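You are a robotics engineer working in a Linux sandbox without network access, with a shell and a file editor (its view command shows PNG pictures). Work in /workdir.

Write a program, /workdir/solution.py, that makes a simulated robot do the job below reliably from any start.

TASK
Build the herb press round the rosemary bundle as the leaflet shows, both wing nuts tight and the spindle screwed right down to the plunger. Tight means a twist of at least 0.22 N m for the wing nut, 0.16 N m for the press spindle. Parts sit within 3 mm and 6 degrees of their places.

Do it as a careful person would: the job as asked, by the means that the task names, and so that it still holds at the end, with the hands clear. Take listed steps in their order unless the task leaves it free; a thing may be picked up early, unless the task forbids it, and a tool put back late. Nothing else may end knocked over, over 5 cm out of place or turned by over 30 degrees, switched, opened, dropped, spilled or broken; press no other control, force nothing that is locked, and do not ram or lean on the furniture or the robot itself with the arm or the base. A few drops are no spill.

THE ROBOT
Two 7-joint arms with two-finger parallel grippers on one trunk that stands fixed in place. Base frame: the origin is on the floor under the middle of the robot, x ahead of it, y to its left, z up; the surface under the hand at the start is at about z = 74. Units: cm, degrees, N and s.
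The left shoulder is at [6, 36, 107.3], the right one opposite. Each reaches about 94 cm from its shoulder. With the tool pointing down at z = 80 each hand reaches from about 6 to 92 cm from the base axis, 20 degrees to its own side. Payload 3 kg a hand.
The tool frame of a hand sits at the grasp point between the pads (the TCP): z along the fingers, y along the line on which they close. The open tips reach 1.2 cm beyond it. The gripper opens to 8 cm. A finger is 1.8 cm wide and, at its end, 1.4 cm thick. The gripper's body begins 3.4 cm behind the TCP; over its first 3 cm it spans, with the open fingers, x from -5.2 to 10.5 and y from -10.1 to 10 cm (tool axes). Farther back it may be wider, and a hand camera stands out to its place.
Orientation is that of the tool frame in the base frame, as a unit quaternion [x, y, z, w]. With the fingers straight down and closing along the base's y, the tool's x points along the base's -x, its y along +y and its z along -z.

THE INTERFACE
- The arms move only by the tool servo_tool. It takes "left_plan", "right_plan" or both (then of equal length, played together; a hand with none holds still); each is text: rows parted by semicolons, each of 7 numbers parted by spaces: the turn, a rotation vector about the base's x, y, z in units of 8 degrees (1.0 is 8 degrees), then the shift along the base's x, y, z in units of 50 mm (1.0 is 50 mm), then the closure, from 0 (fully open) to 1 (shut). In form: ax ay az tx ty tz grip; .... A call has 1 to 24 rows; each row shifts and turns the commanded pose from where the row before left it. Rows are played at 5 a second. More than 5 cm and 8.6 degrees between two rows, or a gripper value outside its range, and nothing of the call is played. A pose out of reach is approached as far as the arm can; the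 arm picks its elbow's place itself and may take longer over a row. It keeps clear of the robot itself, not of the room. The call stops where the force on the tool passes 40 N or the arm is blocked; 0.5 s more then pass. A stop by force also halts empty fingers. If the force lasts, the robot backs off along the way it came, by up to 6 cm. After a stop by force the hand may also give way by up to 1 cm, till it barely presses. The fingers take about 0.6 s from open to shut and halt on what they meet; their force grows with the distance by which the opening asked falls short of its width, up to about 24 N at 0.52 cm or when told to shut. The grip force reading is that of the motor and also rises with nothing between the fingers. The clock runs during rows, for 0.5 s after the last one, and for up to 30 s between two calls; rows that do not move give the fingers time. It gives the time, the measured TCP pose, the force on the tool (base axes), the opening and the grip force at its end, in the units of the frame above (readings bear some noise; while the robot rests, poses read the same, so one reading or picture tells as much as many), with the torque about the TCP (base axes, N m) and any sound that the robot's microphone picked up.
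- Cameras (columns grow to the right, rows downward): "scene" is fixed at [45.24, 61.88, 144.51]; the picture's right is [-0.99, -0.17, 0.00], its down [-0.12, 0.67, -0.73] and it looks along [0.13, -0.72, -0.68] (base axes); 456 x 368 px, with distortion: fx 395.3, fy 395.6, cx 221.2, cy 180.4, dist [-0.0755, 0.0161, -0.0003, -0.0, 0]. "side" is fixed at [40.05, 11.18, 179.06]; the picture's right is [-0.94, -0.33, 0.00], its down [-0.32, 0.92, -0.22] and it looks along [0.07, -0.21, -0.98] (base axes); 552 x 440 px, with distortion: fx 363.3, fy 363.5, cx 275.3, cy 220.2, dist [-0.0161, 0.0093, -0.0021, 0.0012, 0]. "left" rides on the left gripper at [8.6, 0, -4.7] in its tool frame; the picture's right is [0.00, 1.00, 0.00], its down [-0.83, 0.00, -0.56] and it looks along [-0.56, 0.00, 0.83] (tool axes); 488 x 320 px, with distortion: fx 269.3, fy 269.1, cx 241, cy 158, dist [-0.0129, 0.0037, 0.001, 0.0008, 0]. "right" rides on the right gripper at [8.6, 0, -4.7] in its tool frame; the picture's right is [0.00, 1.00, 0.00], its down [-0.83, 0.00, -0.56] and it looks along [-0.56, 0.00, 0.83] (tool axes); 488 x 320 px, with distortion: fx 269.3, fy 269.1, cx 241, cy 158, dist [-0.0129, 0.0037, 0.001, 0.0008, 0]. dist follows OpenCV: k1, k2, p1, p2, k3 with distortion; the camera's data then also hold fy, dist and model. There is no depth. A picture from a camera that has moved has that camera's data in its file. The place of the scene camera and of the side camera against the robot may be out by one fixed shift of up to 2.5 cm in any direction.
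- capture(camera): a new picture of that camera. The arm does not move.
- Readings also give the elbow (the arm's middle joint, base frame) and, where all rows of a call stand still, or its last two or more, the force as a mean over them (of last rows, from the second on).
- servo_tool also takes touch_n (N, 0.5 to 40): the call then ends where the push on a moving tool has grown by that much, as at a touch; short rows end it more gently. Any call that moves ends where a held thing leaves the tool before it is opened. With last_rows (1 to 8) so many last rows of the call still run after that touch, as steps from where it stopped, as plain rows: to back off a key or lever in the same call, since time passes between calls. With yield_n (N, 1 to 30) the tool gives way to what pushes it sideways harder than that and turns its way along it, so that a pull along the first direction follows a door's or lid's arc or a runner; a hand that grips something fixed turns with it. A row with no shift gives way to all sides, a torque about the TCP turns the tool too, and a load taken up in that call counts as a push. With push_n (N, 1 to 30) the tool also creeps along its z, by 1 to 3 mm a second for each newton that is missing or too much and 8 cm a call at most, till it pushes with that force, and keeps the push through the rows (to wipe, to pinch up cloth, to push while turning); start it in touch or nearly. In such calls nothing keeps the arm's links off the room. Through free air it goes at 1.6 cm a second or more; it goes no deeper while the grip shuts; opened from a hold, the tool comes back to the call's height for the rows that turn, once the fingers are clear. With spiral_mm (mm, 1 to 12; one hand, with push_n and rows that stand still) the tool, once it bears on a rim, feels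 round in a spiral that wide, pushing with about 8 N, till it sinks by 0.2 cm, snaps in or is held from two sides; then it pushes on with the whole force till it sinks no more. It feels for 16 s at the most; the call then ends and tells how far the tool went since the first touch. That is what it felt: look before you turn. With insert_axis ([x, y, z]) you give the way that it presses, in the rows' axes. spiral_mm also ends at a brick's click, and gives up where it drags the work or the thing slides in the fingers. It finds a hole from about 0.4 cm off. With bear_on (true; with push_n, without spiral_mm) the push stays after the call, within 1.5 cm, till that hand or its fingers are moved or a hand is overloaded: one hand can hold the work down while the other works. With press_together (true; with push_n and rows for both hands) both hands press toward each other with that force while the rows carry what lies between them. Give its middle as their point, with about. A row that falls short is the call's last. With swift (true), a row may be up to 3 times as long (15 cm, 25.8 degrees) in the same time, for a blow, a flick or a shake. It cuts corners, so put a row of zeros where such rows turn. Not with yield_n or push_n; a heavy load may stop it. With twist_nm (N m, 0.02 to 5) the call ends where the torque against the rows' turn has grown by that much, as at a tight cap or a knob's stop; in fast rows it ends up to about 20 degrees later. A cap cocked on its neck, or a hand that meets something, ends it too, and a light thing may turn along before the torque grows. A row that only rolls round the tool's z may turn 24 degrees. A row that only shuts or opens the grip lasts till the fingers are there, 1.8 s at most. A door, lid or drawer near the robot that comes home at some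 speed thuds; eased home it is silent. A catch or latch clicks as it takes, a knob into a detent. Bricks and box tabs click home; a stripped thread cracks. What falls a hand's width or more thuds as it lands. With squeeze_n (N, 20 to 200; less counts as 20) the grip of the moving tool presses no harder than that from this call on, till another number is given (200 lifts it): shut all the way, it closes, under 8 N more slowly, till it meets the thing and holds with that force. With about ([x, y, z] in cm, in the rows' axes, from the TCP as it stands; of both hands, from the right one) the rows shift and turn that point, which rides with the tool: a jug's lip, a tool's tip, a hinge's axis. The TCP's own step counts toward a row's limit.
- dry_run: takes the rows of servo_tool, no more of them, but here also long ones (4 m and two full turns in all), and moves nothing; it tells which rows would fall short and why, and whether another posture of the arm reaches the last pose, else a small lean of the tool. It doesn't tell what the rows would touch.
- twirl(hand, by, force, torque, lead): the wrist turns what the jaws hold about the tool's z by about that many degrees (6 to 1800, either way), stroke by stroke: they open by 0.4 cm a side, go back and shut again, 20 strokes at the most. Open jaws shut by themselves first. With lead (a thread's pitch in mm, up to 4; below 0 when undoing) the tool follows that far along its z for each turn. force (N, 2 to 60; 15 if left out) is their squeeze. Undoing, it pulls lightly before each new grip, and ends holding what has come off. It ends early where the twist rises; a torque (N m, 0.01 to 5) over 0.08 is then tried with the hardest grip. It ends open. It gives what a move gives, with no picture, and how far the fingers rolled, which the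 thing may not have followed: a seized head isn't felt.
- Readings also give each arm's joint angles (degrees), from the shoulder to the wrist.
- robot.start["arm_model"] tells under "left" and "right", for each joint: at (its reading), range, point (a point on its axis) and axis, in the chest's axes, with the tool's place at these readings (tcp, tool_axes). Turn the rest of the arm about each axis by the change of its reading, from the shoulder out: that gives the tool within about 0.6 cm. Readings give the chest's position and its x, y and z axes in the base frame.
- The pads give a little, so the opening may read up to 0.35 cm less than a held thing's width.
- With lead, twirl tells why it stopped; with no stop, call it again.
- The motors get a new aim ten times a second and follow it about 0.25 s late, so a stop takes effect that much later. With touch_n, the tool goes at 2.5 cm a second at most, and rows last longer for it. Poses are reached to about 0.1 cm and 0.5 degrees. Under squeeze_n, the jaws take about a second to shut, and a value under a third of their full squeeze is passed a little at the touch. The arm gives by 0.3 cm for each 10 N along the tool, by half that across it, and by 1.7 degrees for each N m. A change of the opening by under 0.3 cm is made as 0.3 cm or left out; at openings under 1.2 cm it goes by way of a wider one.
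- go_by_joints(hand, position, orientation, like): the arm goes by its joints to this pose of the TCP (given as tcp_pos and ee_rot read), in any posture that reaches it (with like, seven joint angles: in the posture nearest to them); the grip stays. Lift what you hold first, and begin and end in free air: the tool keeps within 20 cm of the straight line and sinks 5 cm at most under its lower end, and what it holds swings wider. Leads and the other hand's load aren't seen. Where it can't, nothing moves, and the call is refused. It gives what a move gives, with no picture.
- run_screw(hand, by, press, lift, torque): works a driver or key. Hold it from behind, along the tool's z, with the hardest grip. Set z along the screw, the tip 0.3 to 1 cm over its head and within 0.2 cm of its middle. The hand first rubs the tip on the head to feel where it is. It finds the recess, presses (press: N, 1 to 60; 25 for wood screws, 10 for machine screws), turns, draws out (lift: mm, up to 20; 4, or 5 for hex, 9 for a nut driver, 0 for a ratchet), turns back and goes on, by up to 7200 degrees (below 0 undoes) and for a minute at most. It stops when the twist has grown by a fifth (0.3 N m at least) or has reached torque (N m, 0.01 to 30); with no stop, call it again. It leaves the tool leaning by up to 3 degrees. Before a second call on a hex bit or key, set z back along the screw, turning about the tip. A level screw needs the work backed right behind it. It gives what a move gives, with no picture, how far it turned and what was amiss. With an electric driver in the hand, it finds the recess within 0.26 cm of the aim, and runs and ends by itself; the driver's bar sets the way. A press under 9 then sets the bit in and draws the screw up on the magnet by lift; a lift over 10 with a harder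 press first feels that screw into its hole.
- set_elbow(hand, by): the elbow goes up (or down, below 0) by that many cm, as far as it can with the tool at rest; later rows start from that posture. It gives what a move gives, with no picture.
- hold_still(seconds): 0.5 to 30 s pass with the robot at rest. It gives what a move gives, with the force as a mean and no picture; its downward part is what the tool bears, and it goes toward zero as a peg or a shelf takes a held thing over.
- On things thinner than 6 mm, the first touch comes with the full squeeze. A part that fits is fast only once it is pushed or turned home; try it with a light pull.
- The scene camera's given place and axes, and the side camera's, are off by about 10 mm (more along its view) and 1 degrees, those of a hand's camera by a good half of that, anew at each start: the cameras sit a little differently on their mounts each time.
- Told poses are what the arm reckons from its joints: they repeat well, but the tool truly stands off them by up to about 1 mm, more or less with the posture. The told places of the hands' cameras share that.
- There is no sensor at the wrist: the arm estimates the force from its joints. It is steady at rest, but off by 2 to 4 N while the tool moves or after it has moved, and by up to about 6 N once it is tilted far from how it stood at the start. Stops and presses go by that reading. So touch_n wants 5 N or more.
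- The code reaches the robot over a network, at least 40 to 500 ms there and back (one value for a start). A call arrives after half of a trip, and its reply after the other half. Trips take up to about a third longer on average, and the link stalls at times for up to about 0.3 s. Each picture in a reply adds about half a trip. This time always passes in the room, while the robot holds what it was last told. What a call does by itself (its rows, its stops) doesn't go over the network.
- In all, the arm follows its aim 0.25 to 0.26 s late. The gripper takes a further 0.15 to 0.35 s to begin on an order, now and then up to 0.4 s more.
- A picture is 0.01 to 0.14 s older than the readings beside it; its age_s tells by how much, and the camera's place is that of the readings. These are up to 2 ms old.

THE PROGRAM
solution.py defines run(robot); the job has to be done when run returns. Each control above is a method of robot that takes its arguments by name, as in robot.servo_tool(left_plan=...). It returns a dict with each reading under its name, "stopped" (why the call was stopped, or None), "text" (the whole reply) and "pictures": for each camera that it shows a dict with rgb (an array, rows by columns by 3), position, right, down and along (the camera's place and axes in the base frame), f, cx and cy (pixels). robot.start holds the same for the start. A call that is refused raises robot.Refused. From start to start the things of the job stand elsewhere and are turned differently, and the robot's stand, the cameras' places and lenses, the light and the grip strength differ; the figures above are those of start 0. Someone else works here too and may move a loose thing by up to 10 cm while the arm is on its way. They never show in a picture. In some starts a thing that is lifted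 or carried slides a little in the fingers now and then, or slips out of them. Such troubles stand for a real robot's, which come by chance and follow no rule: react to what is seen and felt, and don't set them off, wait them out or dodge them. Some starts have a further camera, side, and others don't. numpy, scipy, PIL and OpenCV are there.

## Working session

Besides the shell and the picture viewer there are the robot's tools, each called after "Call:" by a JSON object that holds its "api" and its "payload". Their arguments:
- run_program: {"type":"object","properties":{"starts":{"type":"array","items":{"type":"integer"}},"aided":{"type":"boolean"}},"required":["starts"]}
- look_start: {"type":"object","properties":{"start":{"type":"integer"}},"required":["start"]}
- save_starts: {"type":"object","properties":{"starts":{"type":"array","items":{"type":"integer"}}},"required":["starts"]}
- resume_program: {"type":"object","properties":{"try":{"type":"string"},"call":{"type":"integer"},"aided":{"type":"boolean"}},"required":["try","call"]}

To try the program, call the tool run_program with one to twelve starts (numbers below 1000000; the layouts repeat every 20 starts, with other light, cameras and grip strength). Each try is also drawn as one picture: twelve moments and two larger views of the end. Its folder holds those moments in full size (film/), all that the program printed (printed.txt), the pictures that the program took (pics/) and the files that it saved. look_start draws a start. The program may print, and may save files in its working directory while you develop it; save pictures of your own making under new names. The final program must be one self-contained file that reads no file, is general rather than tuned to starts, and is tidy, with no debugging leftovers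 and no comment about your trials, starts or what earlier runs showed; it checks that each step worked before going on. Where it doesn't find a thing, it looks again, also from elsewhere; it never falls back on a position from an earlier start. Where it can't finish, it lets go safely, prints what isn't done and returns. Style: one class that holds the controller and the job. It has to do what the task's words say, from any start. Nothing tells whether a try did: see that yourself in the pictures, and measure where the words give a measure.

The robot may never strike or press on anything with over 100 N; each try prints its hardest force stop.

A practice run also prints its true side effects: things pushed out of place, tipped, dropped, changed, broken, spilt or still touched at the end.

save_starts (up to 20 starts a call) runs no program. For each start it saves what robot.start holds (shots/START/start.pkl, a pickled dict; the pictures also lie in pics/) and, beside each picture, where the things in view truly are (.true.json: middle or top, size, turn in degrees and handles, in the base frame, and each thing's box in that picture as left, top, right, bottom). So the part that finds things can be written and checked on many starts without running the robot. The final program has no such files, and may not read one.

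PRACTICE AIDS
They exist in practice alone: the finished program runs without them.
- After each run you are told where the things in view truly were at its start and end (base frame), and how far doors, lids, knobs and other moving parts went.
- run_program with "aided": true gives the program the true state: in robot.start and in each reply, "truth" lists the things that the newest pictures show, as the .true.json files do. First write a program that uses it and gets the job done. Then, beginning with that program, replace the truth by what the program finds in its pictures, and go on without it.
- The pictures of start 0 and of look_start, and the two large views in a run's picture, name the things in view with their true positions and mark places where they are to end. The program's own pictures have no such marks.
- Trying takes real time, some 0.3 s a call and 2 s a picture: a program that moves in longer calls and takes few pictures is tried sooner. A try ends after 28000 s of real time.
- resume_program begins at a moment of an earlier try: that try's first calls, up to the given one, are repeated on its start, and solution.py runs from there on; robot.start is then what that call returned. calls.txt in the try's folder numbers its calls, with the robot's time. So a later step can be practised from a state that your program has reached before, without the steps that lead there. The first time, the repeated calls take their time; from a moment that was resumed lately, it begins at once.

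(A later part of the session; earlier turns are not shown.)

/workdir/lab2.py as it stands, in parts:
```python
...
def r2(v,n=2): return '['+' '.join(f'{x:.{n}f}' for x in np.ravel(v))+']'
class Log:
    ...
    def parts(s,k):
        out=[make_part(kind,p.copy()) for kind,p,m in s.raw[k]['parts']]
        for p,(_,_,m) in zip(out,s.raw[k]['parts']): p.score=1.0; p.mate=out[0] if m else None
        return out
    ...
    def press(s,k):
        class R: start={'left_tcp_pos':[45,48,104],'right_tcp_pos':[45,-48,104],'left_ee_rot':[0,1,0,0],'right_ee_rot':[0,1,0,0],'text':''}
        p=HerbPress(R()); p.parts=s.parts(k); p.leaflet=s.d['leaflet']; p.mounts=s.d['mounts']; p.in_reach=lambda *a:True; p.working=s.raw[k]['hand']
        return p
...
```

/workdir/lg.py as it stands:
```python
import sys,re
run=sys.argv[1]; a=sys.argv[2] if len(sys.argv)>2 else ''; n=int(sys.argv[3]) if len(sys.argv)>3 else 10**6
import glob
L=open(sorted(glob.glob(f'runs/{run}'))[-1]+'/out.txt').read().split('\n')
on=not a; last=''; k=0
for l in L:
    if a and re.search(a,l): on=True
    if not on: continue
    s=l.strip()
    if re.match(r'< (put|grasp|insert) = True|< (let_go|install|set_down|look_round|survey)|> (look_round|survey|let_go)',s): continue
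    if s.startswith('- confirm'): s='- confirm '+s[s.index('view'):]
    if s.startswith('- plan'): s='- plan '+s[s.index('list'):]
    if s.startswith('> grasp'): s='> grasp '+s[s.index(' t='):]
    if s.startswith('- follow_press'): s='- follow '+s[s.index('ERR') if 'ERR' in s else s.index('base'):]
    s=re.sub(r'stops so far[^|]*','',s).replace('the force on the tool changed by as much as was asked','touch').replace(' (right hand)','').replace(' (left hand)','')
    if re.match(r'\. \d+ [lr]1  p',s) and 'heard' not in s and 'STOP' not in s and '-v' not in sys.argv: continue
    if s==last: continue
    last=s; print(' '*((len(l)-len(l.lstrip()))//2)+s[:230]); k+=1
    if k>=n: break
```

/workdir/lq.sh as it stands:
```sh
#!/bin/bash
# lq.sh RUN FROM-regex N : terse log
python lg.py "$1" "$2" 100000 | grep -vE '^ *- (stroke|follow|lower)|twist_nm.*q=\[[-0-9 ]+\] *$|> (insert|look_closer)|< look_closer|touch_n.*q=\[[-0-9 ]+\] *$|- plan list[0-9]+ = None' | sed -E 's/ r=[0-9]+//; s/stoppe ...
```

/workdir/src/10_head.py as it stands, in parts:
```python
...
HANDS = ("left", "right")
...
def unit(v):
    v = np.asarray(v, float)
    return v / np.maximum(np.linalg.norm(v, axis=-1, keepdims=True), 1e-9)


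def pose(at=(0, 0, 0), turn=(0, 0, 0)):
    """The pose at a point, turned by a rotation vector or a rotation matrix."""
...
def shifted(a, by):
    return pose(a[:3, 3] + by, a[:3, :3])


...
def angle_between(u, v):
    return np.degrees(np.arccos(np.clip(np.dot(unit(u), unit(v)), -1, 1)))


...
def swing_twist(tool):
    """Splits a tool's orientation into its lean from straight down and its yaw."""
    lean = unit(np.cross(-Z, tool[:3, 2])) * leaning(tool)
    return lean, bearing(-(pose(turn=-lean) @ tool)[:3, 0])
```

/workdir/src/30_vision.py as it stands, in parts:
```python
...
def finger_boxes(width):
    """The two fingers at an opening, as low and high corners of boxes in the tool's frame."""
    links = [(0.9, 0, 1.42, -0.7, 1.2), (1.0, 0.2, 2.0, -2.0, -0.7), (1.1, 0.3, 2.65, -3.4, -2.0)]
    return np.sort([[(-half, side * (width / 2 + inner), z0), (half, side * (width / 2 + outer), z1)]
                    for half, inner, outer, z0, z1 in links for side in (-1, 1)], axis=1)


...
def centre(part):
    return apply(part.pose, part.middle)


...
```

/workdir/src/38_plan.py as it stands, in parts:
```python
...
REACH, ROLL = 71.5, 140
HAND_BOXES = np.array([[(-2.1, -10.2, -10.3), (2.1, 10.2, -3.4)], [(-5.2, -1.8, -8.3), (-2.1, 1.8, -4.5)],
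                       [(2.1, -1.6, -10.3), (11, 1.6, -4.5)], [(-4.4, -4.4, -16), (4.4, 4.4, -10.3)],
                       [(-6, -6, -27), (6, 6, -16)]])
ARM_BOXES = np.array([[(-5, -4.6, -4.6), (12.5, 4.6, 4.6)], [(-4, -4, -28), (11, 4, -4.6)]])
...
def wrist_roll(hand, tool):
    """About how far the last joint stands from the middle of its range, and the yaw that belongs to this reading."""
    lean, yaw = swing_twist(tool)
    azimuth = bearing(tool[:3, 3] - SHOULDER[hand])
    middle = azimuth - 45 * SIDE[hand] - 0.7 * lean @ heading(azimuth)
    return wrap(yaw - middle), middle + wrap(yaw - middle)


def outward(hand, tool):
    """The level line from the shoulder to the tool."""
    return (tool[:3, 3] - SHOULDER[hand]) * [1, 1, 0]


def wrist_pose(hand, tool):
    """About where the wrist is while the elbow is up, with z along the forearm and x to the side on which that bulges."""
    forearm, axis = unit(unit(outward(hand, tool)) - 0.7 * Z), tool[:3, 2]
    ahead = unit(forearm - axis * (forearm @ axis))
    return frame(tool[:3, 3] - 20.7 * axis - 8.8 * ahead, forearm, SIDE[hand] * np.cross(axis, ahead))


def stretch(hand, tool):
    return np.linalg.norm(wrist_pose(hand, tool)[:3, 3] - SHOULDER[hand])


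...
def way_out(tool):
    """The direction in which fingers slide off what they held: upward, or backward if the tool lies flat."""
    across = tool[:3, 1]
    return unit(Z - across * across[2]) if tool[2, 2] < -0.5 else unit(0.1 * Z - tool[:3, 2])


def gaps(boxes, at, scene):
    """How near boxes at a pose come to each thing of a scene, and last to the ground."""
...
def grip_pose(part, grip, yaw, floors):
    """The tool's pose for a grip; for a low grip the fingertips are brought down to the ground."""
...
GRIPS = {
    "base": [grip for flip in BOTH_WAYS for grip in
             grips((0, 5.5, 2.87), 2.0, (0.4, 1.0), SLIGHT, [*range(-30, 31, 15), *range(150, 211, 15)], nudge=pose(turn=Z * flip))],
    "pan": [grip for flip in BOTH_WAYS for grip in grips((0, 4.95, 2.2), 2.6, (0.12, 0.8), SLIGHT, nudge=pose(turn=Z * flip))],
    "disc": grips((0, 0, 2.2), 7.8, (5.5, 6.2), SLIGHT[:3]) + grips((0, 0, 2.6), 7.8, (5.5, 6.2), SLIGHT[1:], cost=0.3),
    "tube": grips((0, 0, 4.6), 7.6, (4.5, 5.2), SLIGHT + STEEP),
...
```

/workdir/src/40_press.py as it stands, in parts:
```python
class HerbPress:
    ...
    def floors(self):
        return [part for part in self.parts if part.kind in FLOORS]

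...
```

Call:
{"api": "run_program", "payload": {"starts": [201,203,207,208,209,210,219,215,200,205,214,218], "aided": true}}

```text
start 201: the program ran to its end; ended at 963 s after 520 calls; force stops 0; side effects: none; picture: runs/021_start201/film.png
truly, at the start (base frame, cm): press base middle [58.7, -4.3, 81.5], turned 26.0 degrees; drip pan middle [47.9, 17.8, 76.3], turned -179.0 degrees; drain disc middle [48.4, 32.4, 75.8], turned 139.0 degrees; sieve tube middle [69.6, 33.9, 77.8], turned 16.0 degrees; rosemary bundle middle [70.9, 23.9, 77.3], turned -93.0 degrees; red plunger middle [59.9, 18.6, 76.5], turned 42.0 degrees; wooden crossbar middle [51.7, -36.8, 75.7], turned -96.0 degrees; black sleeve middle [67.5, -26.9, 80.3], turned -91.0 degrees; black sleeve middle [67.3, -33.9, 80.3], turned -91.0 degrees; wing nut middle [58.9, -24.6, 75.6], turned -85.0 degrees; wing nut middle [60.7, -37.1, 75.6], turned -37.0 degrees; press spindle middle [71.1, -41.0, 76.4], turned 0.0 degrees; parts board middle [60.3, -35.7, 76.1], turned -91.0 degrees; parts board middle [58.7, 31.5, 74.4], turned -94.0 degrees; leaflet middle [91.4, 0.3, 87.3], turned -93.0 degrees
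truly, at the end (base frame, cm): press base middle [58.7, -4.3, 81.5], turned 26.0 degrees; drip pan middle [58.7, -4.3, 77.2], turned 88.0 degrees; drain disc middle [58.8, -4.2, 77.0], turned 69.0 degrees; sieve tube middle [58.8, -4.2, 80.2], turned 35.0 degrees; rosemary bundle middle [58.9, -4.0, 79.7], turned -56.0 degrees; red plunger middle [58.7, -4.2, 83.9], turned -3.0 degrees; wooden crossbar middle [58.7, -4.3, 87.5], turned -154.0 degrees; black sleeve middle [51.8, -7.8, 81.1], turned -87.0 degrees; black sleeve middle [65.7, -0.9, 81.1], turned -90.0 degrees; wing nut middle [51.7, -7.8, 89.1], turned 104.0 degrees; wing nut middle [65.7, -0.8, 89.1], turned 98.0 degrees; press spindle middle [58.7, -4.3, 89.8], turned 53.0 degrees; parts board middle [60.3, -35.7, 76.1], turned -91.0 degrees; parts board middle [58.7, 31.5, 74.4], turned -94.0 degrees; folded teal t-shirt middle [65.3, 69.6, 76.9], turned -89.0 degrees; folded grey t-shirt middle [67.0, 70.1, 74.9], turned -91.0 degrees
The press is built, with both wing nuts and the spindle tight.
t 962.5 real 3242 MB 275

start 203: the program ran to its end; ended at 1800 s after 874 calls; force stops 0; side effects: none; picture: runs/021_start203/film.png
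truly, at the start (base frame, cm): press base middle [76.7, 2.9, 81.5], turned -10.0 degrees; drip pan middle [59.7, 23.2, 76.4], turned 114.0 degrees; drain disc middle [86.0, 33.1, 75.8], turned 88.0 degrees; sieve tube middle [75.1, 42.2, 77.8], turned 31.0 degrees; rosemary bundle middle [76.0, 29.1, 77.3], turned -55.0 degrees; red plunger middle [75.8, 19.2, 76.5], turned 97.0 degrees; wooden crossbar middle [69.4, -38.9, 75.7], turned -58.0 degrees; black sleeve middle [81.0, -17.8, 80.3], turned -92.0 degrees; black sleeve middle [80.7, -24.8, 80.3], turned -92.0 degrees; wing nut middle [70.1, -13.3, 75.6], turned -171.0 degrees; wing nut middle [72.8, -22.9, 75.6], turned -155.0 degrees; press spindle middle [85.0, -28.8, 76.4], turned 89.0 degrees; parts board middle [73.6, -26.5, 76.1], turned -92.0 degrees; parts board middle [74.7, 31.9, 74.4], turned -96.0 degrees
truly, at the end (base frame, cm): press base middle [67.7, 0.3, 81.5], turned -24.0 degrees; drip pan middle [67.7, 0.3, 77.2], turned 123.0 degrees; drain disc middle [67.7, 0.3, 77.0], turned 147.0 degrees; sieve tube middle [67.7, 0.3, 80.2], turned 19.0 degrees; rosemary bundle middle [67.6, 0.1, 79.7], turned -76.0 degrees; red plunger middle [67.8, 0.3, 83.9], turned 85.0 degrees; wooden crossbar middle [67.6, 0.2, 87.5], turned -24.0 degrees; black sleeve middle [74.9, -2.9, 81.1], turned -90.0 degrees; black sleeve middle [60.6, 3.4, 81.1], turned -99.0 degrees; wing nut middle [60.6, 3.5, 89.1], turned -80.0 degrees; wing nut middle [74.8, -2.9, 89.1], turned 89.0 degrees; press spindle middle [67.6, 0.2, 89.8], turned -25.0 degrees; parts board middle [74.7, 31.9, 74.4], turned -96.0 degrees
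The press is built, with both wing nuts and the spindle tight.
t 1800.3 real 4835 MB 293

start 207: the program ran to its end; ended at 402 s after 228 calls; force stops 0; side effects: none; picture: runs/021_start207/film.png
truly, at the start (base frame, cm): press base middle [70.0, 1.4, 81.5], turned -156.0 degrees; drip pan middle [57.9, 27.9, 76.4], turned 33.0 degrees; drain disc middle [77.1, 35.9, 75.8], turned 119.0 degrees; sieve tube middle [83.6, 24.0, 77.8], turned 109.0 degrees; rosemary bundle middle [73.5, 24.4, 77.3], turned 87.0 degrees; red plunger middle [74.2, 18.5, 76.5], turned -91.0 degrees; wooden crossbar middle [59.4, -30.6, 75.7], turned 98.0 degrees; black sleeve middle [76.9, -16.3, 80.3], turned -84.0 degrees; black sleeve middle [77.7, -23.2, 80.3], turned -84.0 degrees; wing nut middle [65.5, -12.7, 75.6], turned -63.0 degrees; wing nut middle [68.6, -19.0, 75.6], turned 124.0 degrees; press spindle middle [76.8, -37.0, 76.4], turned 126.0 degrees; parts board middle [70.9, -26.0, 76.1], turned -84.0 degrees; parts board middle [71.3, 27.5, 74.4], turned -91.0 degrees
truly, at the end (base frame, cm): press base middle [63.2, 2.7, 81.5], turned -143.0 degrees; drip pan middle [63.3, 2.7, 77.2], turned -54.0 degrees; drain disc middle [63.3, 2.7, 77.0], turned 56.0 degrees; sieve tube middle [63.2, 2.7, 80.2], turned 104.0 degrees; rosemary bundle middle [63.2, 2.7, 79.7], turned 41.0 degrees; red plunger middle [63.3, 2.7, 83.9], turned -121.0 degrees; wooden crossbar middle [59.4, -30.6, 75.7], turned 98.0 degrees; black sleeve middle [76.9, -16.3, 80.3], turned -84.0 degrees; black sleeve middle [61.2, -13.8, 75.7], turned -165.0 degrees; wing nut middle [64.3, -11.2, 74.8], turned -79.0 degrees; wing nut middle [68.6, -19.0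, 75.6], turned 124.0 degrees; press spindle middle [76.8, -37.0, 76.4], turned 126.0 degrees; parts board middle [71.3, 27.5, 74.4], turned -91.0 degrees
Stopped: no hand can get at the sleeve.
Not fitted: sleeve, sleeve, crossbar, nut, nut, spindle.
t 401.7 real 992 MB 296

start 208: the program ran to its end; ended at 1412 s after 622 calls; force stops 0; side effects: none; picture: runs/021_start208/film.png
truly, at the start (base frame, cm): press base middle [62.9, -7.2, 81.5], turned 143.0 degrees; drip pan middle [61.3, 20.4, 76.4], turned 158.0 degrees; drain disc middle [74.8, 29.7, 75.8], turned -2.0 degrees; sieve tube middle [53.6, 35.9, 77.8], turned 94.0 degrees; rosemary bundle middle [71.6, 17.5, 77.3], turned 15.0 degrees; red plunger middle [64.8, 9.4, 76.5], turned -8.0 degrees; wooden crossbar middle [80.1, -42.0, 75.7], turned -69.0 degrees; black sleeve middle [70.8, -30.0, 80.3], turned -84.0 degrees; black sleeve middle [71.6, -37.0, 80.3], turned -84.0 degrees; wing nut middle [51.6, -31.7, 75.6], turned -86.0 degrees; wing nut middle [61.0, -46.5, 75.6], turned 7.0 degrees; press spindle middle [71.0, -49.5, 76.4], turned 127.0 degrees; parts board middle [64.6, 22.2, 74.4], turned -100.0 degrees; parts board middle [64.9, -39.7, 76.1], turned -84.0 degrees
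truly, at the end (base frame, cm): press base middle [62.9, -7.2, 81.5], turned 142.0 degrees; drip pan middle [63.0, -7.3, 77.2], turned 150.0 degrees; drain disc middle [63.0, -7.3, 77.0], turned -20.0 degrees; sieve tube middle [63.0, -7.2, 80.2], turned 60.0 degrees; rosemary bundle middle [63.1, -7.3, 79.7], turned -7.0 degrees; red plunger middle [63.0, -7.2, 83.9], turned -4.0 degrees; wooden crossbar middle [63.0, -7.1, 87.5], turned -38.0 degrees; black sleeve middle [69.1, -12.0, 81.1], turned -78.0 degrees; black sleeve middle [56.8, -2.4, 81.1], turned -62.0 degrees; wing nut middle [69.1, -12.0, 89.1], turned -83.0 degrees; wing nut middle [56.7, -2.5, 89.1], turned -72.0 degrees; press spindle middle [63.0, -7.1, 89.8], turned 57.0 degrees; parts board middle [64.6, -40.0, 76.1], turned -84.0 degrees; folded teal t-shirt middle [70.4, 64.6, 76.9], turned -89.0 degrees; folded grey t-shirt middle [72.1, 65.1, 74.9], turned -91.0 degrees; parts board middle [64.6, 22.2, 74.4], turned -100.0 degrees
The press is built, with both wing nuts and the spindle tight.
t 1412.2 real 4130 MB 291

start 209: the program ran to its end; ended at 614 s after 377 calls; force stops 0; side effects: none; picture: runs/021_start209/film.png
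truly, at the start (base frame, cm): press base middle [54.9, -4.1, 81.5], turned -156.0 degrees; drip pan middle [61.8, 15.9, 76.4], turned -178.0 degrees; drain disc middle [71.7, 31.7, 75.8], turned -24.0 degrees; sieve tube middle [66.6, 42.7, 77.5], turned -143.0 degrees; rosemary bundle middle [64.3, 26.7, 77.3], turned -88.0 degrees; red plunger middle [71.5, 22.7, 76.5], turned -168.0 degrees; wooden crossbar middle [50.6, -28.2, 75.7], turned -97.0 degrees; black sleeve middle [68.6, -23.6, 80.3], turned -92.0 degrees; black sleeve middle [68.4, -30.6, 80.3], turned -92.0 degrees; wing nut middle [57.2, -20.4, 75.6], turned 17.0 degrees; wing nut middle [61.9, -36.8, 75.6], turned -136.0 degrees; press spindle middle [68.6, -40.0, 76.4], turned -89.0 degrees; parts board middle [61.4, -32.5, 76.1], turned -92.0 degrees; parts board middle [61.3, 27.6, 74.4], turned -88.0 degrees
truly, at the end (base frame, cm): press base middle [54.9, -4.1, 81.5], turned -156.0 degrees; drip pan middle [54.8, -4.1, 77.2], turned 137.0 degrees; drain disc middle [54.7, -4.1, 77.0], turned -46.0 degrees; sieve tube middle [54.8, -4.1, 80.2], turned -129.0 degrees; rosemary bundle middle [54.8, -4.1, 79.7], turned -56.0 degrees; red plunger middle [54.8, -4.1, 83.9], turned -139.0 degrees; wooden crossbar middle [54.8, -4.1, 87.5], turned -156.0 degrees; black sleeve middle [47.7, -7.4, 81.1], turned -95.0 degrees; black sleeve middle [62.0, -1.0, 81.1], turned -100.0 degrees; wing nut middle [56.9, -20.5, 75.6], turned 17.0 degrees; wing nut middle [63.3, -39.7, 79.4], turned 149.0 degrees; press spindle middle [67.3, -40.3, 76.3], turned -157.0 degrees; parts board middle [61.4, -32.5, 76.1], turned -92.0 degrees; parts board middle [61.3, 27.6, 74.4], turned -88.0 degrees;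 folded teal t-shirt middle [65.3, 69.6, 76.9], turned -89.0 degrees; folded grey t-shirt middle [67.0, 70.1, 74.9], turned -91.0 degrees
Stopped: the nut won't go into its place.
Not fitted: nut, nut, spindle.
t 613.5 real 1523 MB 279

start 210: the program ran to its end; ended at 1026 s after 577 calls; force stops 0; side effects: none; picture: runs/021_start210/film.png
truly, at the start (base frame, cm): press base middle [81.1, -12.3, 81.5], turned -16.0 degrees; drip pan middle [60.4, 3.5, 76.4], turned -9.0 degrees; drain disc middle [82.7, 23.8, 75.8], turned -108.0 degrees; sieve tube middle [72.2, 26.3, 77.8], turned -169.0 degrees; rosemary bundle middle [77.7, 9.7, 77.3], turned 92.0 degrees; red plunger middle [84.1, 4.2, 76.5], turned 149.0 degrees; wooden crossbar middle [65.9, -38.3, 75.7], turned -89.0 degrees; black sleeve middle [83.8, -30.1, 80.3], turned -89.0 degrees; black sleeve middle [83.9, -37.1, 80.3], turned -89.0 degrees; wing nut middle [79.1, -31.2, 75.6], turned -142.0 degrees; wing nut middle [78.3, -35.7, 75.6], turned 174.0 degrees; press spindle middle [85.4, -42.9, 76.4], turned 143.0 degrees; parts board middle [72.8, 13.5, 74.4], turned -93.0 degrees; parts board middle [76.9, -39.2, 76.1], turned -89.0 degrees; leaflet middle [107.2, -1.6, 87.3], turned -85.0 degrees
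truly, at the end (base frame, cm): press base middle [64.4, -14.7, 81.5], turned -35.0 degrees; drip pan middle [64.4, -14.7, 77.2], turned 35.0 degrees; drain disc middle [64.4, -14.7, 77.0], turned -125.0 degrees; sieve tube middle [64.3, -14.7, 80.2], turned 153.0 degrees; rosemary bundle middle [64.2, -14.8, 79.7], turned 75.0 degrees; red plunger middle [64.4, -14.7, 83.9], turned 149.0 degrees; wooden crossbar middle [64.4, -14.7, 87.5], turned -35.0 degrees; black sleeve middle [70.9, -19.1, 81.1], turned -95.0 degrees; black sleeve middle [58.1, -10.3, 81.1], turned -95.0 degrees; wing nut middle [70.8, -19.2, 89.1], turned -101.0 degrees; wing nut middle [58.0, -10.2, 89.1], turned -94.0 degrees; press spindle middle [64.4, -14.7, 89.8], turned 156.0 degrees; parts board middle [77.3, -39.0, 76.1], turned -90.0 degrees
The press is built, with both wing nuts and the spindle tight.
t 1025.5 real 3191 MB 261

start 219: the program ran to its end; ended at 1025 s after 553 calls; force stops 0; side effects: none; picture: runs/021_start219/film.png
truly, at the start (base frame, cm): press base middle [69.2, 9.0, 81.5], turned 0.0 degrees; drip pan middle [62.1, 25.7, 76.4], turned -59.0 degrees; drain disc middle [50.1, 48.5, 75.8], turned 41.0 degrees; sieve tube middle [59.6, 51.5, 77.5], turned -11.0 degrees; rosemary bundle middle [66.4, 40.6, 77.3], turned -164.0 degrees; red plunger middle [76.4, 31.0, 76.5], turned 42.0 degrees; wooden crossbar middle [50.5, -11.4, 75.7], turned -116.0 degrees; black sleeve middle [72.4, -12.1, 80.3], turned -90.0 degrees; black sleeve middle [72.4, -19.1, 80.3], turned -90.0 degrees; wing nut middle [62.3, -6.1, 74.8], turned -159.0 degrees; wing nut middle [60.1, -22.8, 75.6], turned -2.0 degrees; press spindle middle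 [64.5, -34.7, 75.9], turned -25.0 degrees; parts board middle [64.6, 36.3, 74.4], turned -91.0 degrees; parts board middle [65.4, -21.1, 76.1], turned -90.0 degrees
truly, at the end (base frame, cm): press base middle [64.2, 5.1, 81.5], turned -6.0 degrees; drip pan middle [64.1, 5.1, 77.2], turned -36.0 degrees; drain disc middle [64.1, 5.2, 77.0], turned 18.0 degrees; sieve tube middle [64.1, 5.2, 80.2], turned -41.0 degrees; rosemary bundle middle [64.0, 5.4, 79.7], turned -177.0 degrees; red plunger middle [64.1, 5.3, 83.9], turned 8.0 degrees; wooden crossbar middle [64.2, 5.1, 87.5], turned 175.0 degrees; black sleeve middle [56.4, 5.9, 81.1], turned -87.0 degrees; black sleeve middle [71.9, 4.3, 81.1], turned -91.0 degrees; wing nut middle [62.4, -5.8, 74.8], turned -163.0 degrees; wing nut middle [56.4, 5.9, 89.1], turned -73.0 degrees; press spindle middle [60.1, -31.4, 76.3], turned -40.0 degrees; parts board middle [64.7, 36.3, 74.4], turned -91.0 degrees
Stopped: no hand can get at the nut.
Not fitted: nut, spindle.
t 1025.4 real 2635 MB 461

start 215: the program ran to its end; ended at 886 s after 589 calls; force stops 0; side effects: none; picture: runs/021_start215/film.png
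truly, at the start (base frame, cm): press base middle [70.5, 7.0, 81.5], turned -127.0 degrees; drip pan middle [61.1, 42.9, 76.4], turned 44.0 degrees; drain disc middle [77.2, 45.0, 75.8], turned 176.0 degrees; sieve tube middle [84.4, 43.8, 77.8], turned -7.0 degrees; rosemary bundle middle [86.2, 36.0, 77.3], turned 174.0 degrees; red plunger middle [87.4, 25.1, 76.5], turned -139.0 degrees; wooden crossbar middle [58.9, -25.3, 75.5], turned 79.0 degrees; black sleeve middle [83.8, -13.5, 80.3], turned -97.0 degrees; black sleeve middle [83.0, -20.4, 80.3], turned -97.0 degrees; wing nut middle [71.6, -13.7, 75.6], turned -180.0 degrees; wing nut middle [66.7, -19.1, 75.6], turned 83.0 degrees; press spindle middle [75.6, -33.8, 76.2], turned -81.0 degrees; parts board middle [75.8, -21.6, 76.1], turned -97.0 degrees; parts board middle [75.9, 37.5, 74.4], turned -93.0 degrees
truly, at the end (base frame, cm): press base middle [63.3, 7.9, 81.5], turned -128.0 degrees; drip pan middle [63.3, 7.9, 77.2], turned -55.0 degrees; drain disc middle [63.3, 8.0, 77.0], turned 123.0 degrees; sieve tube middle [63.3, 8.0, 80.2], turned -92.0 degrees; rosemary bundle middle [63.3, 8.0, 79.7], turned -173.0 degrees; red plunger middle [63.3, 8.0, 83.9], turned -125.0 degrees; wooden crossbar middle [63.3, 7.9, 87.5], turned 51.0 degrees; black sleeve middle [68.2, 14.0, 81.1], turned -94.0 degrees; black sleeve middle [58.5, 1.8, 81.1], turned -91.0 degrees; wing nut middle [58.4, 1.8, 89.1], turned 107.0 degrees; wing nut middle [77.0, -29.0, 79.4], turned 23.0 degrees; press spindle middle [75.6, -33.9, 76.2], turned -82.0 degrees; parts board middle [75.9, 37.5, 74.4], turned -93.0 degrees
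Stopped: the nut won't go into its place.
Not fitted: nut, spindle.
t 886.0 real 2477 MB 261

start 200: the program ran to its end; ended at 1215 s after 592 calls; force stops 2, the hardest at 40 N; side effects: none; picture: runs/021_start200/film.png
truly, at the start (base frame, cm): press base middle [67.1, -14.5, 81.5], turned 77.0 degrees; drip pan middle [47.1, 20.8, 76.4], turned -82.0 degrees; drain disc middle [72.7, 10.5, 75.8], turned 24.0 degrees; sieve tube middle [60.8, 27.9, 77.8], turned 63.0 degrees; rosemary bundle middle [69.9, 19.7, 77.3], turned 152.0 degrees; red plunger middle [63.9, 8.5, 76.5], turned -78.0 degrees; wooden crossbar middle [49.8, -44.9, 75.7], turned -86.0 degrees; black sleeve middle [67.1, -35.6, 80.3], turned -86.0 degrees; black sleeve middle [67.7, -42.6, 80.3], turned -86.0 degrees; wing nut middle [61.2, -33.8, 75.6], turned -163.0 degrees; wing nut middle [61.6, -42.4, 75.6], turned 18.0 degrees; press spindle middle [77.1, -46.2, 76.0], turned 22.0 degrees; parts board middle [60.8, -45.1, 76.1], turned -86.0 degrees; parts board middle [59.1, 16.7, 74.4], turned -78.0 degrees
truly, at the end (base frame, cm): press base middle [66.1, -13.0, 81.5], turned 75.0 degrees; drip pan middle [66.1, -12.9, 77.2], turned -103.0 degrees; drain disc middle [66.1, -12.8, 77.0], turned -18.0 degrees; sieve tube middle [66.2, -12.8, 80.2], turned 70.0 degrees; rosemary bundle middle [66.2, -12.9, 79.7], turned 147.0 degrees; red plunger middle [66.1, -12.8, 83.9], turned -69.0 degrees; wooden crossbar middle [66.1, -12.9, 87.5], turned -106.0 degrees; black sleeve middle [64.0, -20.5, 81.1], turned -87.0 degrees; black sleeve middle [68.3, -5.4, 81.1], turned -78.0 degrees; wing nut middle [68.2, -5.5, 89.1], turned -117.0 degrees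; wing nut middle [64.0, -20.5, 89.1], turned -125.0 degrees; press spindle middle [66.1, -12.9, 89.8], turned -10.0 degrees; parts board middle [60.7, -45.1, 76.1], turned -86.0 degrees; folded teal t-shirt middle [65.4, 59.6, 76.9], turned -89.0 degrees; folded grey t-shirt middle [67.1, 60.1, 74.9], turned -91.0 degrees
The press is built, with both wing nuts and the spindle tight.
t 1214.4 real 3643 MB 265

start 205: the program ran to its end; ended at 607 s after 327 calls; force stops 0; side effects: none; picture: runs/021_start205/film.png
truly, at the start (base frame, cm): press base middle [58.5, -14.2, 81.5], turned 140.0 degrees; drip pan middle [47.6, 12.5, 76.4], turned 35.0 degrees; drain disc middle [54.7, 24.3, 75.8], turned -148.0 degrees; sieve tube middle [64.4, 20.7, 77.8], turned -66.0 degrees; rosemary bundle middle [61.5, 13.8, 77.3], turned -102.0 degrees; red plunger middle [62.0, 4.3, 76.5], turned 59.0 degrees; wooden crossbar middle [47.8, -45.8, 75.7], turned 88.0 degrees; black sleeve middle [67.1, -32.7, 80.3], turned -87.0 degrees; black sleeve middle [67.5, -39.7, 80.3], turned -87.0 degrees; wing nut middle [54.7, -39.5, 75.6], turned -101.0 degrees; wing nut middle [58.1, -41.7, 75.9], turned -87.0 degrees; press spindle middle [65.9, -56.1, 76.0], turned -27.0 degrees; parts board middle [58.8, 15.4, 74.4], turned -102.0 degrees; parts board middle [60.7, -42.1, 76.1], turned -87.0 degrees
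truly, at the end (base frame, cm): press base middle [59.8, -13.0, 81.5], turned 150.0 degrees; drip pan middle [59.8, -13.0, 77.2], turned 48.0 degrees; drain disc middle [59.9, -12.9, 77.0], turned -153.0 degrees; sieve tube middle [59.9, -12.9, 80.2], turned -77.0 degrees; rosemary bundle middle [59.9, -12.8, 79.7], turned -116.0 degrees; red plunger middle [60.0, -12.8, 83.9], turned 77.0 degrees; wooden crossbar middle [59.9, -13.0, 87.5], turned 150.0 degrees; black sleeve middle [53.1, -9.1, 81.1], turned -79.0 degrees; black sleeve middle [66.6, -16.9, 81.1], turned -83.0 degrees; wing nut middle [63.4, -50.8, 79.4], turned -10.0 degrees; wing nut middle [66.5, -16.9, 89.1], turned -68.0 degrees; press spindle middle [66.0, -56.1, 76.0], turned -28.0 degrees; parts board middle [60.7, -42.1, 76.1], turned -87.0 degrees; folded teal t-shirt middle [65.3, 59.6, 76.9], turned -89.0 degrees; folded grey t-shirt middle [67.0, 60.1, 74.9], turned -91.0 degrees
Stopped: no hand can get at the nut.
Not fitted: nut, spindle.
t 607.4 real 1973 MB 264

start 214: the program ran to its end; ended at 1440 s after 747 calls; force stops 0; side effects: none; picture: runs/021_start214/film.png
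truly, at the start (base frame, cm): press base middle [62.6, -4.4, 81.5], turned -74.0 degrees; drip pan middle [52.1, 27.4, 76.4], turned 69.0 degrees; drain disc middle [57.6, 40.7, 75.7], turned -149.0 degrees; sieve tube middle [67.0, 41.8, 77.5], turned 7.0 degrees; rosemary bundle middle [74.9, 32.2, 77.3], turned -19.0 degrees; red plunger middle [75.0, 13.5, 76.5], turned -16.0 degrees; wooden crossbar middle [59.8, -41.6, 75.7], turned -56.0 degrees; black sleeve middle [72.1, -23.5, 80.3], turned -86.0 degrees; black sleeve middle [72.6, -30.5, 80.3], turned -86.0 degrees; wing nut middle [65.8, -24.8, 75.6], turned 48.0 degrees; wing nut middle [62.0, -29.5, 75.6], turned -16.0 degrees; press spindle middle [73.7, -42.7, 76.4], turned 138.0 degrees; parts board middle [65.9, 26.7, 74.4], turned -90.0 degrees; parts board middle [65.7, -32.9, 76.1], turned -86.0 degrees
truly, at the end (base frame, cm): press base middle [62.4, -2.9, 81.5], turned -78.0 degrees; drip pan middle [62.4, -2.9, 77.2], turned 58.0 degrees; drain disc middle [62.4, -2.9, 77.0], turned -161.0 degrees; sieve tube middle [62.4, -2.9, 80.2], turned 7.0 degrees; rosemary bundle middle [62.3, -3.1, 79.7], turned -4.0 degrees; red plunger middle [62.4, -2.9, 83.9], turned 2.0 degrees; wooden crossbar middle [62.4, -2.8, 87.5], turned -78.0 degrees; black sleeve middle [64.0, -10.5, 81.1], turned -84.0 degrees; black sleeve middle [60.8, 4.7, 81.1], turned -90.0 degrees; wing nut middle [60.8, 4.8, 89.1], turned -80.0 degrees; wing nut middle [63.9, -10.5, 89.1], turned -95.0 degrees; press spindle middle [62.4, -2.8, 89.8], turned 60.0 degrees; parts board middle [65.9, -32.9, 76.1], turned -86.0 degrees; parts board middle [65.9, 26.7, 74.4], turned -90.0 degrees; folded teal t-shirt middle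 [70.3, 69.6, 76.9], turned -89.0 degrees; folded grey t-shirt middle [72.0, 70.1, 74.9], turned -91.0 degrees
The press is built, with both wing nuts and the spindle tight.
t 1439.4 real 4057 MB 318

start 218: the program ran to its end; ended at 164 s after 79 calls; force stops 1, the hardest at 40 N; side effects: none; picture: runs/021_start218/film.png
truly, at the start (base frame, cm): press base middle [68.6, -13.6, 81.5], turned 38.0 degrees; drip pan middle [76.0, 9.6, 76.4], turned 85.0 degrees; drain disc middle [53.7, 31.8, 75.8], turned -114.0 degrees; sieve tube middle [61.7, 27.4, 77.8], turned -172.0 degrees; rosemary bundle middle [63.6, 17.3, 77.3], turned -40.0 degrees; red plunger middle [66.2, 10.4, 76.5], turned -91.0 degrees; wooden crossbar middle [49.8, -47.7, 75.6], turned 106.0 degrees; black sleeve middle [72.2, -32.5, 80.3], turned -87.0 degrees; black sleeve middle [72.6, -39.4, 80.3], turned -87.0 degrees; wing nut middle [53.5, -29.4, 75.6], turned 161.0 degrees; wing nut middle [60.2, -40.0, 75.6], turned 105.0 degrees; press spindle middle [66.0, -50.1, 76.5], turned -94.0 degrees; parts board middle [63.4, 19.5, 74.4], turned -91.0 degrees; parts board middle [65.7, -41.9, 76.1], turned -87.0 degrees
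truly, at the end (base frame, cm): press base middle [67.3, -12.1, 81.5], turned 37.0 degrees; drip pan middle [67.3, -12.1, 77.2], turned 134.0 degrees; drain disc middle [53.7, 31.8, 75.8], turned -114.0 degrees; sieve tube middle [61.7, 27.4, 77.8], turned -172.0 degrees; rosemary bundle middle [63.6, 17.3, 77.3], turned -40.0 degrees; red plunger middle [66.2, 10.4, 76.5], turned -91.0 degrees; wooden crossbar middle [49.8, -47.7, 75.6], turned 106.0 degrees; black sleeve middle [72.2, -32.5, 80.3], turned -87.0 degrees; black sleeve middle [72.6, -39.4, 80.3], turned -87.0 degrees; wing nut middle [53.5, -29.4, 75.6], turned 161.0 degrees; wing nut middle [60.2, -40.0, 75.6], turned 105.0 degrees; press spindle middle [66.0, -50.1, 76.5], turned -94.0 degrees; parts board middle [65.7, -41.9, 76.1], turned -87.0 degrees; folded teal t-shirt middle [70.3, 59.6, 76.9], turned -89.0 degrees; folded grey t-shirt middle [72.0, 60.1, 74.9], turned -91.0 degrees; parts board middle [63.4, 19.5, 74.4], turned -91.0 degrees
Stopped: no hand can get at the disc.
Not fitted: disc, tube, bundle, plunger, sleeve, sleeve, crossbar, nut, nut, spindle.
t 164.2 real 599 MB 250
```

```bash
cd /workdir; ./lq.sh 021_start218 'bring_base' 70 230
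```

```text
> bring_base_near t=37.2 n=27
 - wanted_shift  = [-2.00 3.00 0.00]
 - plan list39 = way(r [65.3 -9.3 76.9] lean 0 roll -31 str 57 glean 0 at [0.0 5.5 2.9] cost 1.2)
 > grasp  t=70.6 n=29
  . 30 elbow right [7.99, -28.79, 139.09] q=[-45 -16 52 129 15 68 5] t=72.0 ['right hand out of reach, approached as far as the arm can: row 1']
  - confirm view16 = True base [68.64 -13.71 81.45] tilt 0.0 sc 0.97 ERR [0.04 -0.11 -0.05] ttilt 0 yaw 38/38 rate 0.98
  . 35 r1 {'squeeze_n': 200} p=[65.26, -9.44, 76.86] F=[1.1, -1.1, 1.8] M=0.17 w=0.7 g=42.0 q=[37 100 -44 44 12]
 . 36 r7  p=[64.04, -7.84, 76.85] F=[-1.0, 4.2, -1.6] M=-0.09 w=0.7 g=41.2 q=[38 100 -46 44 16] STOP | the force on the tool passed its limit at 40 N (the readings are from after the stop); the commanded pose is n
  . 39 elbow right [30.69, -30.5, 127.92] q=[6 37 22 105 -20 42 1] t=89.2 ['right hand out of reach, approached as far as the arm can: row 1', '
 - wanted_shift  = [-1.00 1.00 0.00]
< bring_base_near = None
> install pan [76.04 9.65 76.32] tilt 0.0 sc 0.94 ERR [0.04 0.05 -0.08] ttilt 0 yaw -53/85 on base [0.0 0.0 1.6] t=99.6 n=45
 - plan list162 = way(l [77.9 14.2 76.9] lean 0 roll 39 str 67 glean 0 at [0.0 5.0 2.2] cost 0.5)
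 > grasp  t=106.8 n=48
  - confirm view20 = True pan [76.02 9.66 76.40] tilt 0.0 sc 0.94 ERR [0.02 0.06 -0.00] ttilt 0 yaw -56/85 rate 1.11
  . 53 l1 {'squeeze_n': 200} p=[78.15, 14.08, 77.0] F=[0.0, -0.3, 1.4] M=-0.05 w=0.34 g=41.9 q=[22 68 -24 53 2]  
 - measure_load view21 = True pan [76.06 9.61 82.36] tilt 0.2 sc 0.94 ERR [0.06 0.01 0.06] ttilt 1 yaw -55/85 held [0.00 -4.95 2.20] ax [-0.00 -0.00 -1.00] 1.10 []
 > put on base [0.0 0.0 1.6] t=120.8 n=55
  - measure_load view22 = True pan [67.28 -12.13 80.22] tilt 0.2 sc 0.94 ERR [0.08 -0.03 0.02] ttilt 0 yaw -8/132 held [0.00 -4.95 2.20] ax [-0.00 -0.00 -1.00] 1.14 []
    . 61 l9 {'touch_n': 6} p=[65.44, -7.52, 77.88] F=[-1.5, 0.1, -0.4] M=0.0 w=0.34 g=42.1 q=[17 75 -19 50 69] STOP | touch;
  - confirm view23 = True pan [67.38 -12.04 77.20] tilt 0.0 sc 0.94 ERR [0.08 0.06 0.00] ttilt 0 yaw -5/134 rate 1.23
> install disc [53.65 31.81 75.82] tilt 0.0 sc 1.17 ERR [-0.05 0.01 0.02] ttilt 0 yaw 9/-114 on pan [0.0 0.0 0.4] t=135.6 n=65
 > find disc [53.65 31.81 75.82] tilt 0.0 sc 0.00 ERR [-0.05 0.01 0.02] ttilt 0 yaw 9/-114 t=135.6 n=65
 < find = None disc [53.68 31.82 75.84] tilt 0.0 sc 1.00 ERR [-0.02 0.02 0.04] ttilt 0 yaw 14/-114
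 > find disc [53.68 31.82 75.84] tilt 0.0 sc 0.00 ERR [-0.02 0.02 0.04] ttilt 0 yaw 14/-114 t=146.5 n=71
 < find = None disc [53.68 31.82 75.84] tilt 0.0 sc 1.00 ERR [-0.02 0.02 0.04] ttilt 0 yaw 7/-114
Traceback (most recent call last):
 File "solution.py", line 1710, in g
  try: return f(self)
        ~^^^^^^
 File "solution.py", line 1601, in build
  self.install(max(loose, key=lambda part: part.score + 0.2 * part.pose[2, 2]), target)
  ~~~~~~~~~~~~^^^^^^^^^^^^^^^^^^^^^^^^^^^^^^^^^^^^^^^^^^^^^^^^^^^^^^^^^^^^^^^^^^^^^^^^^
 File "solution.py", line 1657, in g
  try: r=f(self,*a,**k)
     ~^^^^^^^^^^^^^
 File "solution.py", line 1472, in install
  self.carry(part, target)
  ~~~~~~~~~~^^^^^^^^^^^^^^
 File "solution.py", line 1454, in carry
  raise RuntimeError(f"no hand can get at the {part.kind}")
RuntimeError: no hand can get at the disc

end 164.2 real 599 ['disc', 'tube', 'bundle', 'plunger', 'sleeve', 'sleeve', 'crossbar', 'nut', 'nut', 'spindle']
```

```bash
cd /workdir && cat t16.py; grep -n "plan" runs/021_start218/out.txt | sed -n 3,10p | cut -c1-200; grep -n "elbow" runs/021_start218/out.txt | cut -c1-400
```

```text
from lab2 import *
from collections import Counter
def why(p,part):
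    scene=p.scene(); names=[q.kind for q in p.parts]+['leaflet','ground']; C=Counter()
    for hand in ('right',):
        for grip in GRIPS[part.kind]:
            for yaw in grip.yaws:
                tool=grip_pose(part,grip,yaw,p.floors())
                roll=wrist_roll(hand,tool)[0]
                if tool[2,2]>0.1: continue
                if abs(roll)>ROLL or stretch(hand,tool)>REACH: C['reach']+=1; continue
                a=gaps(HAND_BOXES,tool,scene); b=gaps(finger_boxes(grip.opening),tool,scene)
                r=tuple(['H:'+names[i] for i in np.nonzero(a<=0.4)[0]]+['F:'+names[i] for i in np.nonzero(b<=0.02)[0]])
                C[r]+=1
    print(part.kind,r2(centre(part)),C.most_common(12))
if __name__=='__main__':
  ims=[]
  for run,kind,i in (('017_start16','spindle',0),('017_start7','spindle',0),('017_start7','nut',0)):
    L=Log(run)
    ks=[k for k,l in enumerate(L.raw) if any(kind=='crossbar' and m for kind,_,m in l['parts'])]
    k=ks[3] if len(ks)>3 else len(L.raw)-1
    p=L.press(k); part=[q for q in p.parts if q.kind==kind][i]; why(p,part)
    for kk in sorted(range(len(L.raw)),key=lambda j:np.linalg.norm(np.array(L.raw[j]['pic']['position'])-centre(part))+100*(not in_sight(L.view(j),centre(part)[None])[0]) if j<=k else 1e3)[:1]:
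        ims.append(draw(L.view(kk),[part],3,crop=part,pad=60,size=450))
  tile(ims,3,'a')
67:  - plan disc [53.65 31.81 75.82] tilt 0.0 sc 1.17 ERR [-0.05 0.01 0.02] ttilt 0 yaw 9/-114 list0 = None 
68:  - plan disc [53.65 31.81 75.82] tilt 0.0 sc 1.17 ERR [-0.05 0.01 0.02] ttilt 0 yaw 9/-114 list0 = None 
69:  - plan disc [53.65 31.81 75.82] tilt 0.0 sc 1.17 ERR [-0.05 0.01 0.02] ttilt 0 yaw 9/-114 list0 = None 
70:  - plan disc [53.65 31.81 75.82] tilt 0.0 sc 1.17 ERR [-0.05 0.01 0.02] ttilt 0 yaw 9/-114 list0 = None 
71:  - plan disc [53.65 31.81 75.82] tilt 0.0 sc 1.17 ERR [-0.05 0.01 0.02] ttilt 0 yaw 9/-114 list0 = None 
79:  - plan disc [53.68 31.82 75.84] tilt 0.0 sc 1.00 ERR [-0.02 0.02 0.04] ttilt 0 yaw 14/-114 list0 = None 
80:  - plan disc [53.68 31.82 75.84] tilt 0.0 sc 1.00 ERR [-0.02 0.02 0.04] ttilt 0 yaw 14/-114 list0 = None 
81:  - plan disc [53.68 31.82 75.84] tilt 0.0 sc 1.00 ERR [-0.02 0.02 0.04] ttilt 0 yaw 14/-114 list0 = None 
25:    . 30 elbow right [7.99, -28.79, 139.09] q=[-45 -16 52 129 15 68 5] t=72.0 ['right hand out of reach, approached as far as the arm can: row 1']
34:    . 39 elbow right [30.69, -30.5, 127.92] q=[6 37 22 105 -20 42 1] t=89.2 ['right hand out of reach, approached as far as the arm can: row 1', 'stops so far: 1, the hardest at 40 N']
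```

```bash
cd /workdir && cat > t16.py <<'E'
from lab2 import *
from collections import Counter
def why(p,part,hands=HANDS,sel=None):
    scene=p.scene(); names=[q.kind for q in p.parts]+['leaflet','ground']
    for hand in hands:
        C=Counter()
        for grip in GRIPS[part.kind]:
            if sel and not sel(grip): continue
            for yaw in grip.yaws:
                tool=grip_pose(part,grip,yaw,p.floors())
                if tool[2,2]>0.1: continue
                roll, reach = wrist_roll(hand, tool)[0], max(stretch(hand, shifted(tool, 7 * k * way_out(tool))) for k in (0, 1))
                line = outward(hand, tool); forward = swing_twist(tool)[0] @ np.cross(unit(line), Z)
                if reach>REACH: C['reach']+=1; continue
                if abs(roll)>ROLL: C['roll']+=1; continue
                if forward > max(np.linalg.norm(line) - 35, 25): C['forward']+=1; continue
                shifts = [0*Z]+[out * way_out(tool) + up * Z for out, up in ((1.2, 0), (2.5, 0), (5, 0), (7, 2.5), (7, 7), (7, 11))]
                c=gaps(ARM_BOXES, wrist_pose(hand, tool), scene)
                a=np.min([gaps(HAND_BOXES,shifted(tool,s),scene) for s in shifts],axis=0); b=np.min([gaps(finger_boxes(grip.opening),shifted(tool,s),scene) for s in shifts],axis=0)
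                r=tuple(['A:'+names[i] for i in np.nonzero(c<1)[0]]+['H:'+names[i] for i in np.nonzero(a<=0.4)[0]]+['F:'+names[i] for i in np.nonzero(b<=0.02)[0]])
                C[r]+=1
        print(hand,part.kind,r2(centre(part)),'tilt %.1f'%angle_between(part.pose[:3,2],Z),C.most_common(10))
if __name__=='__main__':
    L=Log(sys.argv[1]); p=L.press(int(sys.argv[3]) if len(sys.argv)>3 else len(L.raw)-1)
    if len(sys.argv)<=3:
        for q,(_,at,m) in zip(p.parts,L.d['parts']): q.pose=at; q.mate=p.parts[0] if m else None
    for part in p.parts:
        if part.kind==sys.argv[2] and not part.mate: why(p,part)
E
python t16.py 021_start218 disc;python t16.py 021_start205 nut; python t16.py 021_start219 nut; python t16.py 021_start207 sleeve;  python t16.py 021_start209 nut; python t16.py 021_start215 nut
```

```text
left disc [53.68 31.82 75.84] tilt 0.0 [(('H:tube', 'F:tube'), 68), (('H:tube',), 65), ('roll', 35)]
right disc [53.68 31.82 75.84] tilt 0.0 [('reach', 136), (('H:tube',), 20), ('roll', 8), (('H:tube', 'F:tube'), 4)]
left nut [63.48 -50.85 79.42] tilt 0.0 [('reach', 175)]
right nut [63.48 -50.85 79.42] tilt 0.0 [('reach', 57), ('forward', 43), ('roll', 26), (('H:spindle', 'H:nut', 'F:right board', 'F:spindle'), 16), (('H:nut', 'F:right board'), 10), (('H:spindle', 'H:nut', 'F:right board'), 8), (('H:nut', 'F:right board', 'F:spindle'), 6), (('H:spindle', 'H:nut', 'F:spindle'), 3), (('F:spindle',), 2), (('H:nut', 'F:spindle'), 1)]
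left nut [96.69 7.34 75.57] tilt 81.6 [('reach', 171)]
right nut [96.69 7.34 75.57] tilt 81.6 [('reach', 171)]
left sleeve [61.26 -13.82 75.70] tilt 90.2 [('reach', 92), (('H:right board', 'H:ground', 'F:ground'), 4), ('roll', 3), (('A:ground', 'H:right board', 'H:crossbar', 'H:ground', 'F:right board', 'F:ground'), 2), ('forward', 2), (('F:ground',), 2), (('F:nut',), 1)]
right sleeve [61.26 -13.82 75.70] tilt 90.2 [('roll', 19), ('reach', 12), ('forward', 11), (('A:right board', 'A:crossbar', 'A:ground', 'H:right board', 'H:crossbar', 'H:spindle', 'H:nut', 'H:ground', 'F:ground'), 8), (('A:right board', 'A:crossbar', 'A:ground', 'H:right board', 'H:crossbar', 'H:spindle', 'H:nut', 'H:ground', 'F:crossbar', 'F:nut', 'F:ground'), 6), (('A:right board', 'A:crossbar', 'A:ground', 'H:right board', 'H:crossbar', 'H:spindle', 'H:ground', 'F:ground'), 6), (('H:right board', 'H:crossbar', 'H:spindle', 'H:nut', 'H:ground', 'F:crossbar', 'F:nut', 'F:ground'), 6), (('H:right board', 'H:crossbar', 'H:nut', 'H:ground', 'F:crossbar', 'F:ground'), 4), (('A:crossbar', 'H:right board', 'H:crossbar', 'H:ground', 'F:crossbar', 'F:ground'), 3), (('A:right board', 'A:crossbar', 'A:ground', 'H:right board', 'H:crossbar', 'H:ground', 'F:ground'), 3)]
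left sleeve [76.95 -16.26 80.33] tilt 0.0 [('reach', 162), ('forward', 5), ('roll', 1)]
right sleeve [76.95 -16.26 80.33] tilt 0.0 [((), 84), ('reach', 38), ('roll', 30), ('forward', 13), (('A:right board', 'A:ground', 'H:right board', 'H:spindle', 'H:nut', 'H:ground', 'F:ground'), 2), (('A:base', 'A:pan', 'A:disc', 'A:bundle', 'A:plunger', 'A:tube', 'A:ground', 'H:base', 'H:left board', 'H:right board', 'H:pan', 'H:disc', 'H:bundle', 'H:plunger', 'H:tube', 'H:nut', 'H:nut', 'H:ground', 'F:right board', 'F:ground'), 1)]
left nut [57.13 -20.45 75.64] tilt 89.4 [('reach', 47), ('roll', 27), (('F:ground',), 18), ((), 15), (('F:right board', 'F:ground'), 10), (('A:base', 'A:sleeve', 'A:crossbar', 'H:base', 'H:pan', 'H:bundle', 'H:plunger', 'H:tube', 'H:crossbar', 'H:ground', 'F:right board', 'F:nut', 'F:ground'), 10), (('A:base', 'A:sleeve', 'A:crossbar', 'H:base', 'H:pan', 'H:disc', 'H:bundle', 'H:plunger', 'H:tube', 'H:crossbar', 'H:ground', 'F:ground'), 5), (('A:base', 'A:sleeve', 'A:crossbar', 'H:base', 'H:pan', 'H:disc', 'H:bundle', 'H:plunger', 'H:tube', 'H:crossbar', 'H:ground', 'F:right board', 'F:ground'), 4), (('A:base', 'A:sleeve', 'A:crossbar', 'H:base', 'H:pan', 'H:sleeve', 'H:crossbar', 'H:ground', 'F:right board', 'F:ground'), 3), (('A:base', 'A:sleeve', 'A:crossbar', 'H:base', 'H:pan', 'H:crossbar', 'H:ground', 'F:right board', 'F:ground'), 2)]
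right nut [57.13 -20.45 75.64] tilt 89.4 [('roll', 28), ((), 23), (('F:ground',), 17), (('A:crossbar', 'H:base', 'H:pan', 'H:bundle', 'H:plunger', 'H:tube', 'H:crossbar', 'H:ground', 'F:right board', 'F:nut', 'F:ground'), 10), (('F:right board', 'F:ground'), 9), (('A:right board', 'A:nut', 'A:ground', 'H:right board', 'H:spindle', 'H:nut', 'H:ground', 'F:ground'), 6), (('A:right board', 'A:ground', 'H:right board', 'H:spindle', 'H:nut', 'H:ground', 'F:ground'), 6), (('A:right board', 'A:ground', 'H:right board', 'H:spindle', 'H:nut', 'H:ground', 'F:right board', 'F:ground'), 4), (('H:right board', 'H:spindle', 'H:nut', 'H:ground'), 4), (('A:right board', 'A:nut', 'H:right board', 'H:spindle', 'H:nut', 'H:ground', 'F:ground'), 4)]
left nut [63.21 -39.74 79.36] tilt 0.0 [('reach', 175)]
right nut [63.21 -39.74 79.36] tilt 0.0 [('reach', 56), ('forward', 42), ('roll', 27), (('H:nut', 'F:right board'), 19), (('H:spindle', 'H:nut', 'F:right board', 'F:spindle'), 14), (('H:spindle', 'H:nut', 'F:right board'), 7), (('H:nut', 'F:right board', 'F:spindle'), 4), (('H:right board', 'H:spindle', 'H:nut', 'F:right board', 'F:spindle'), 4), ((), 2)]
left nut [76.93 -29.08 79.37] tilt 0.0 [('reach', 175)]
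right nut [76.93 -29.08 79.37] tilt 0.0 [('reach', 61), ('forward', 43), ('roll', 26), (('H:spindle', 'H:nut', 'F:right board', 'F:spindle'), 16), (('H:nut', 'F:right board'), 12), (('H:spindle', 'H:nut', 'F:right board'), 6), (('H:nut', 'F:right board', 'F:spindle'), 6), (('H:right board', 'H:spindle', 'H:nut', 'F:right board', 'F:spindle'), 2), (('H:right board', 'H:nut', 'F:right board', 'F:spindle'), 2), ((), 1)]
```

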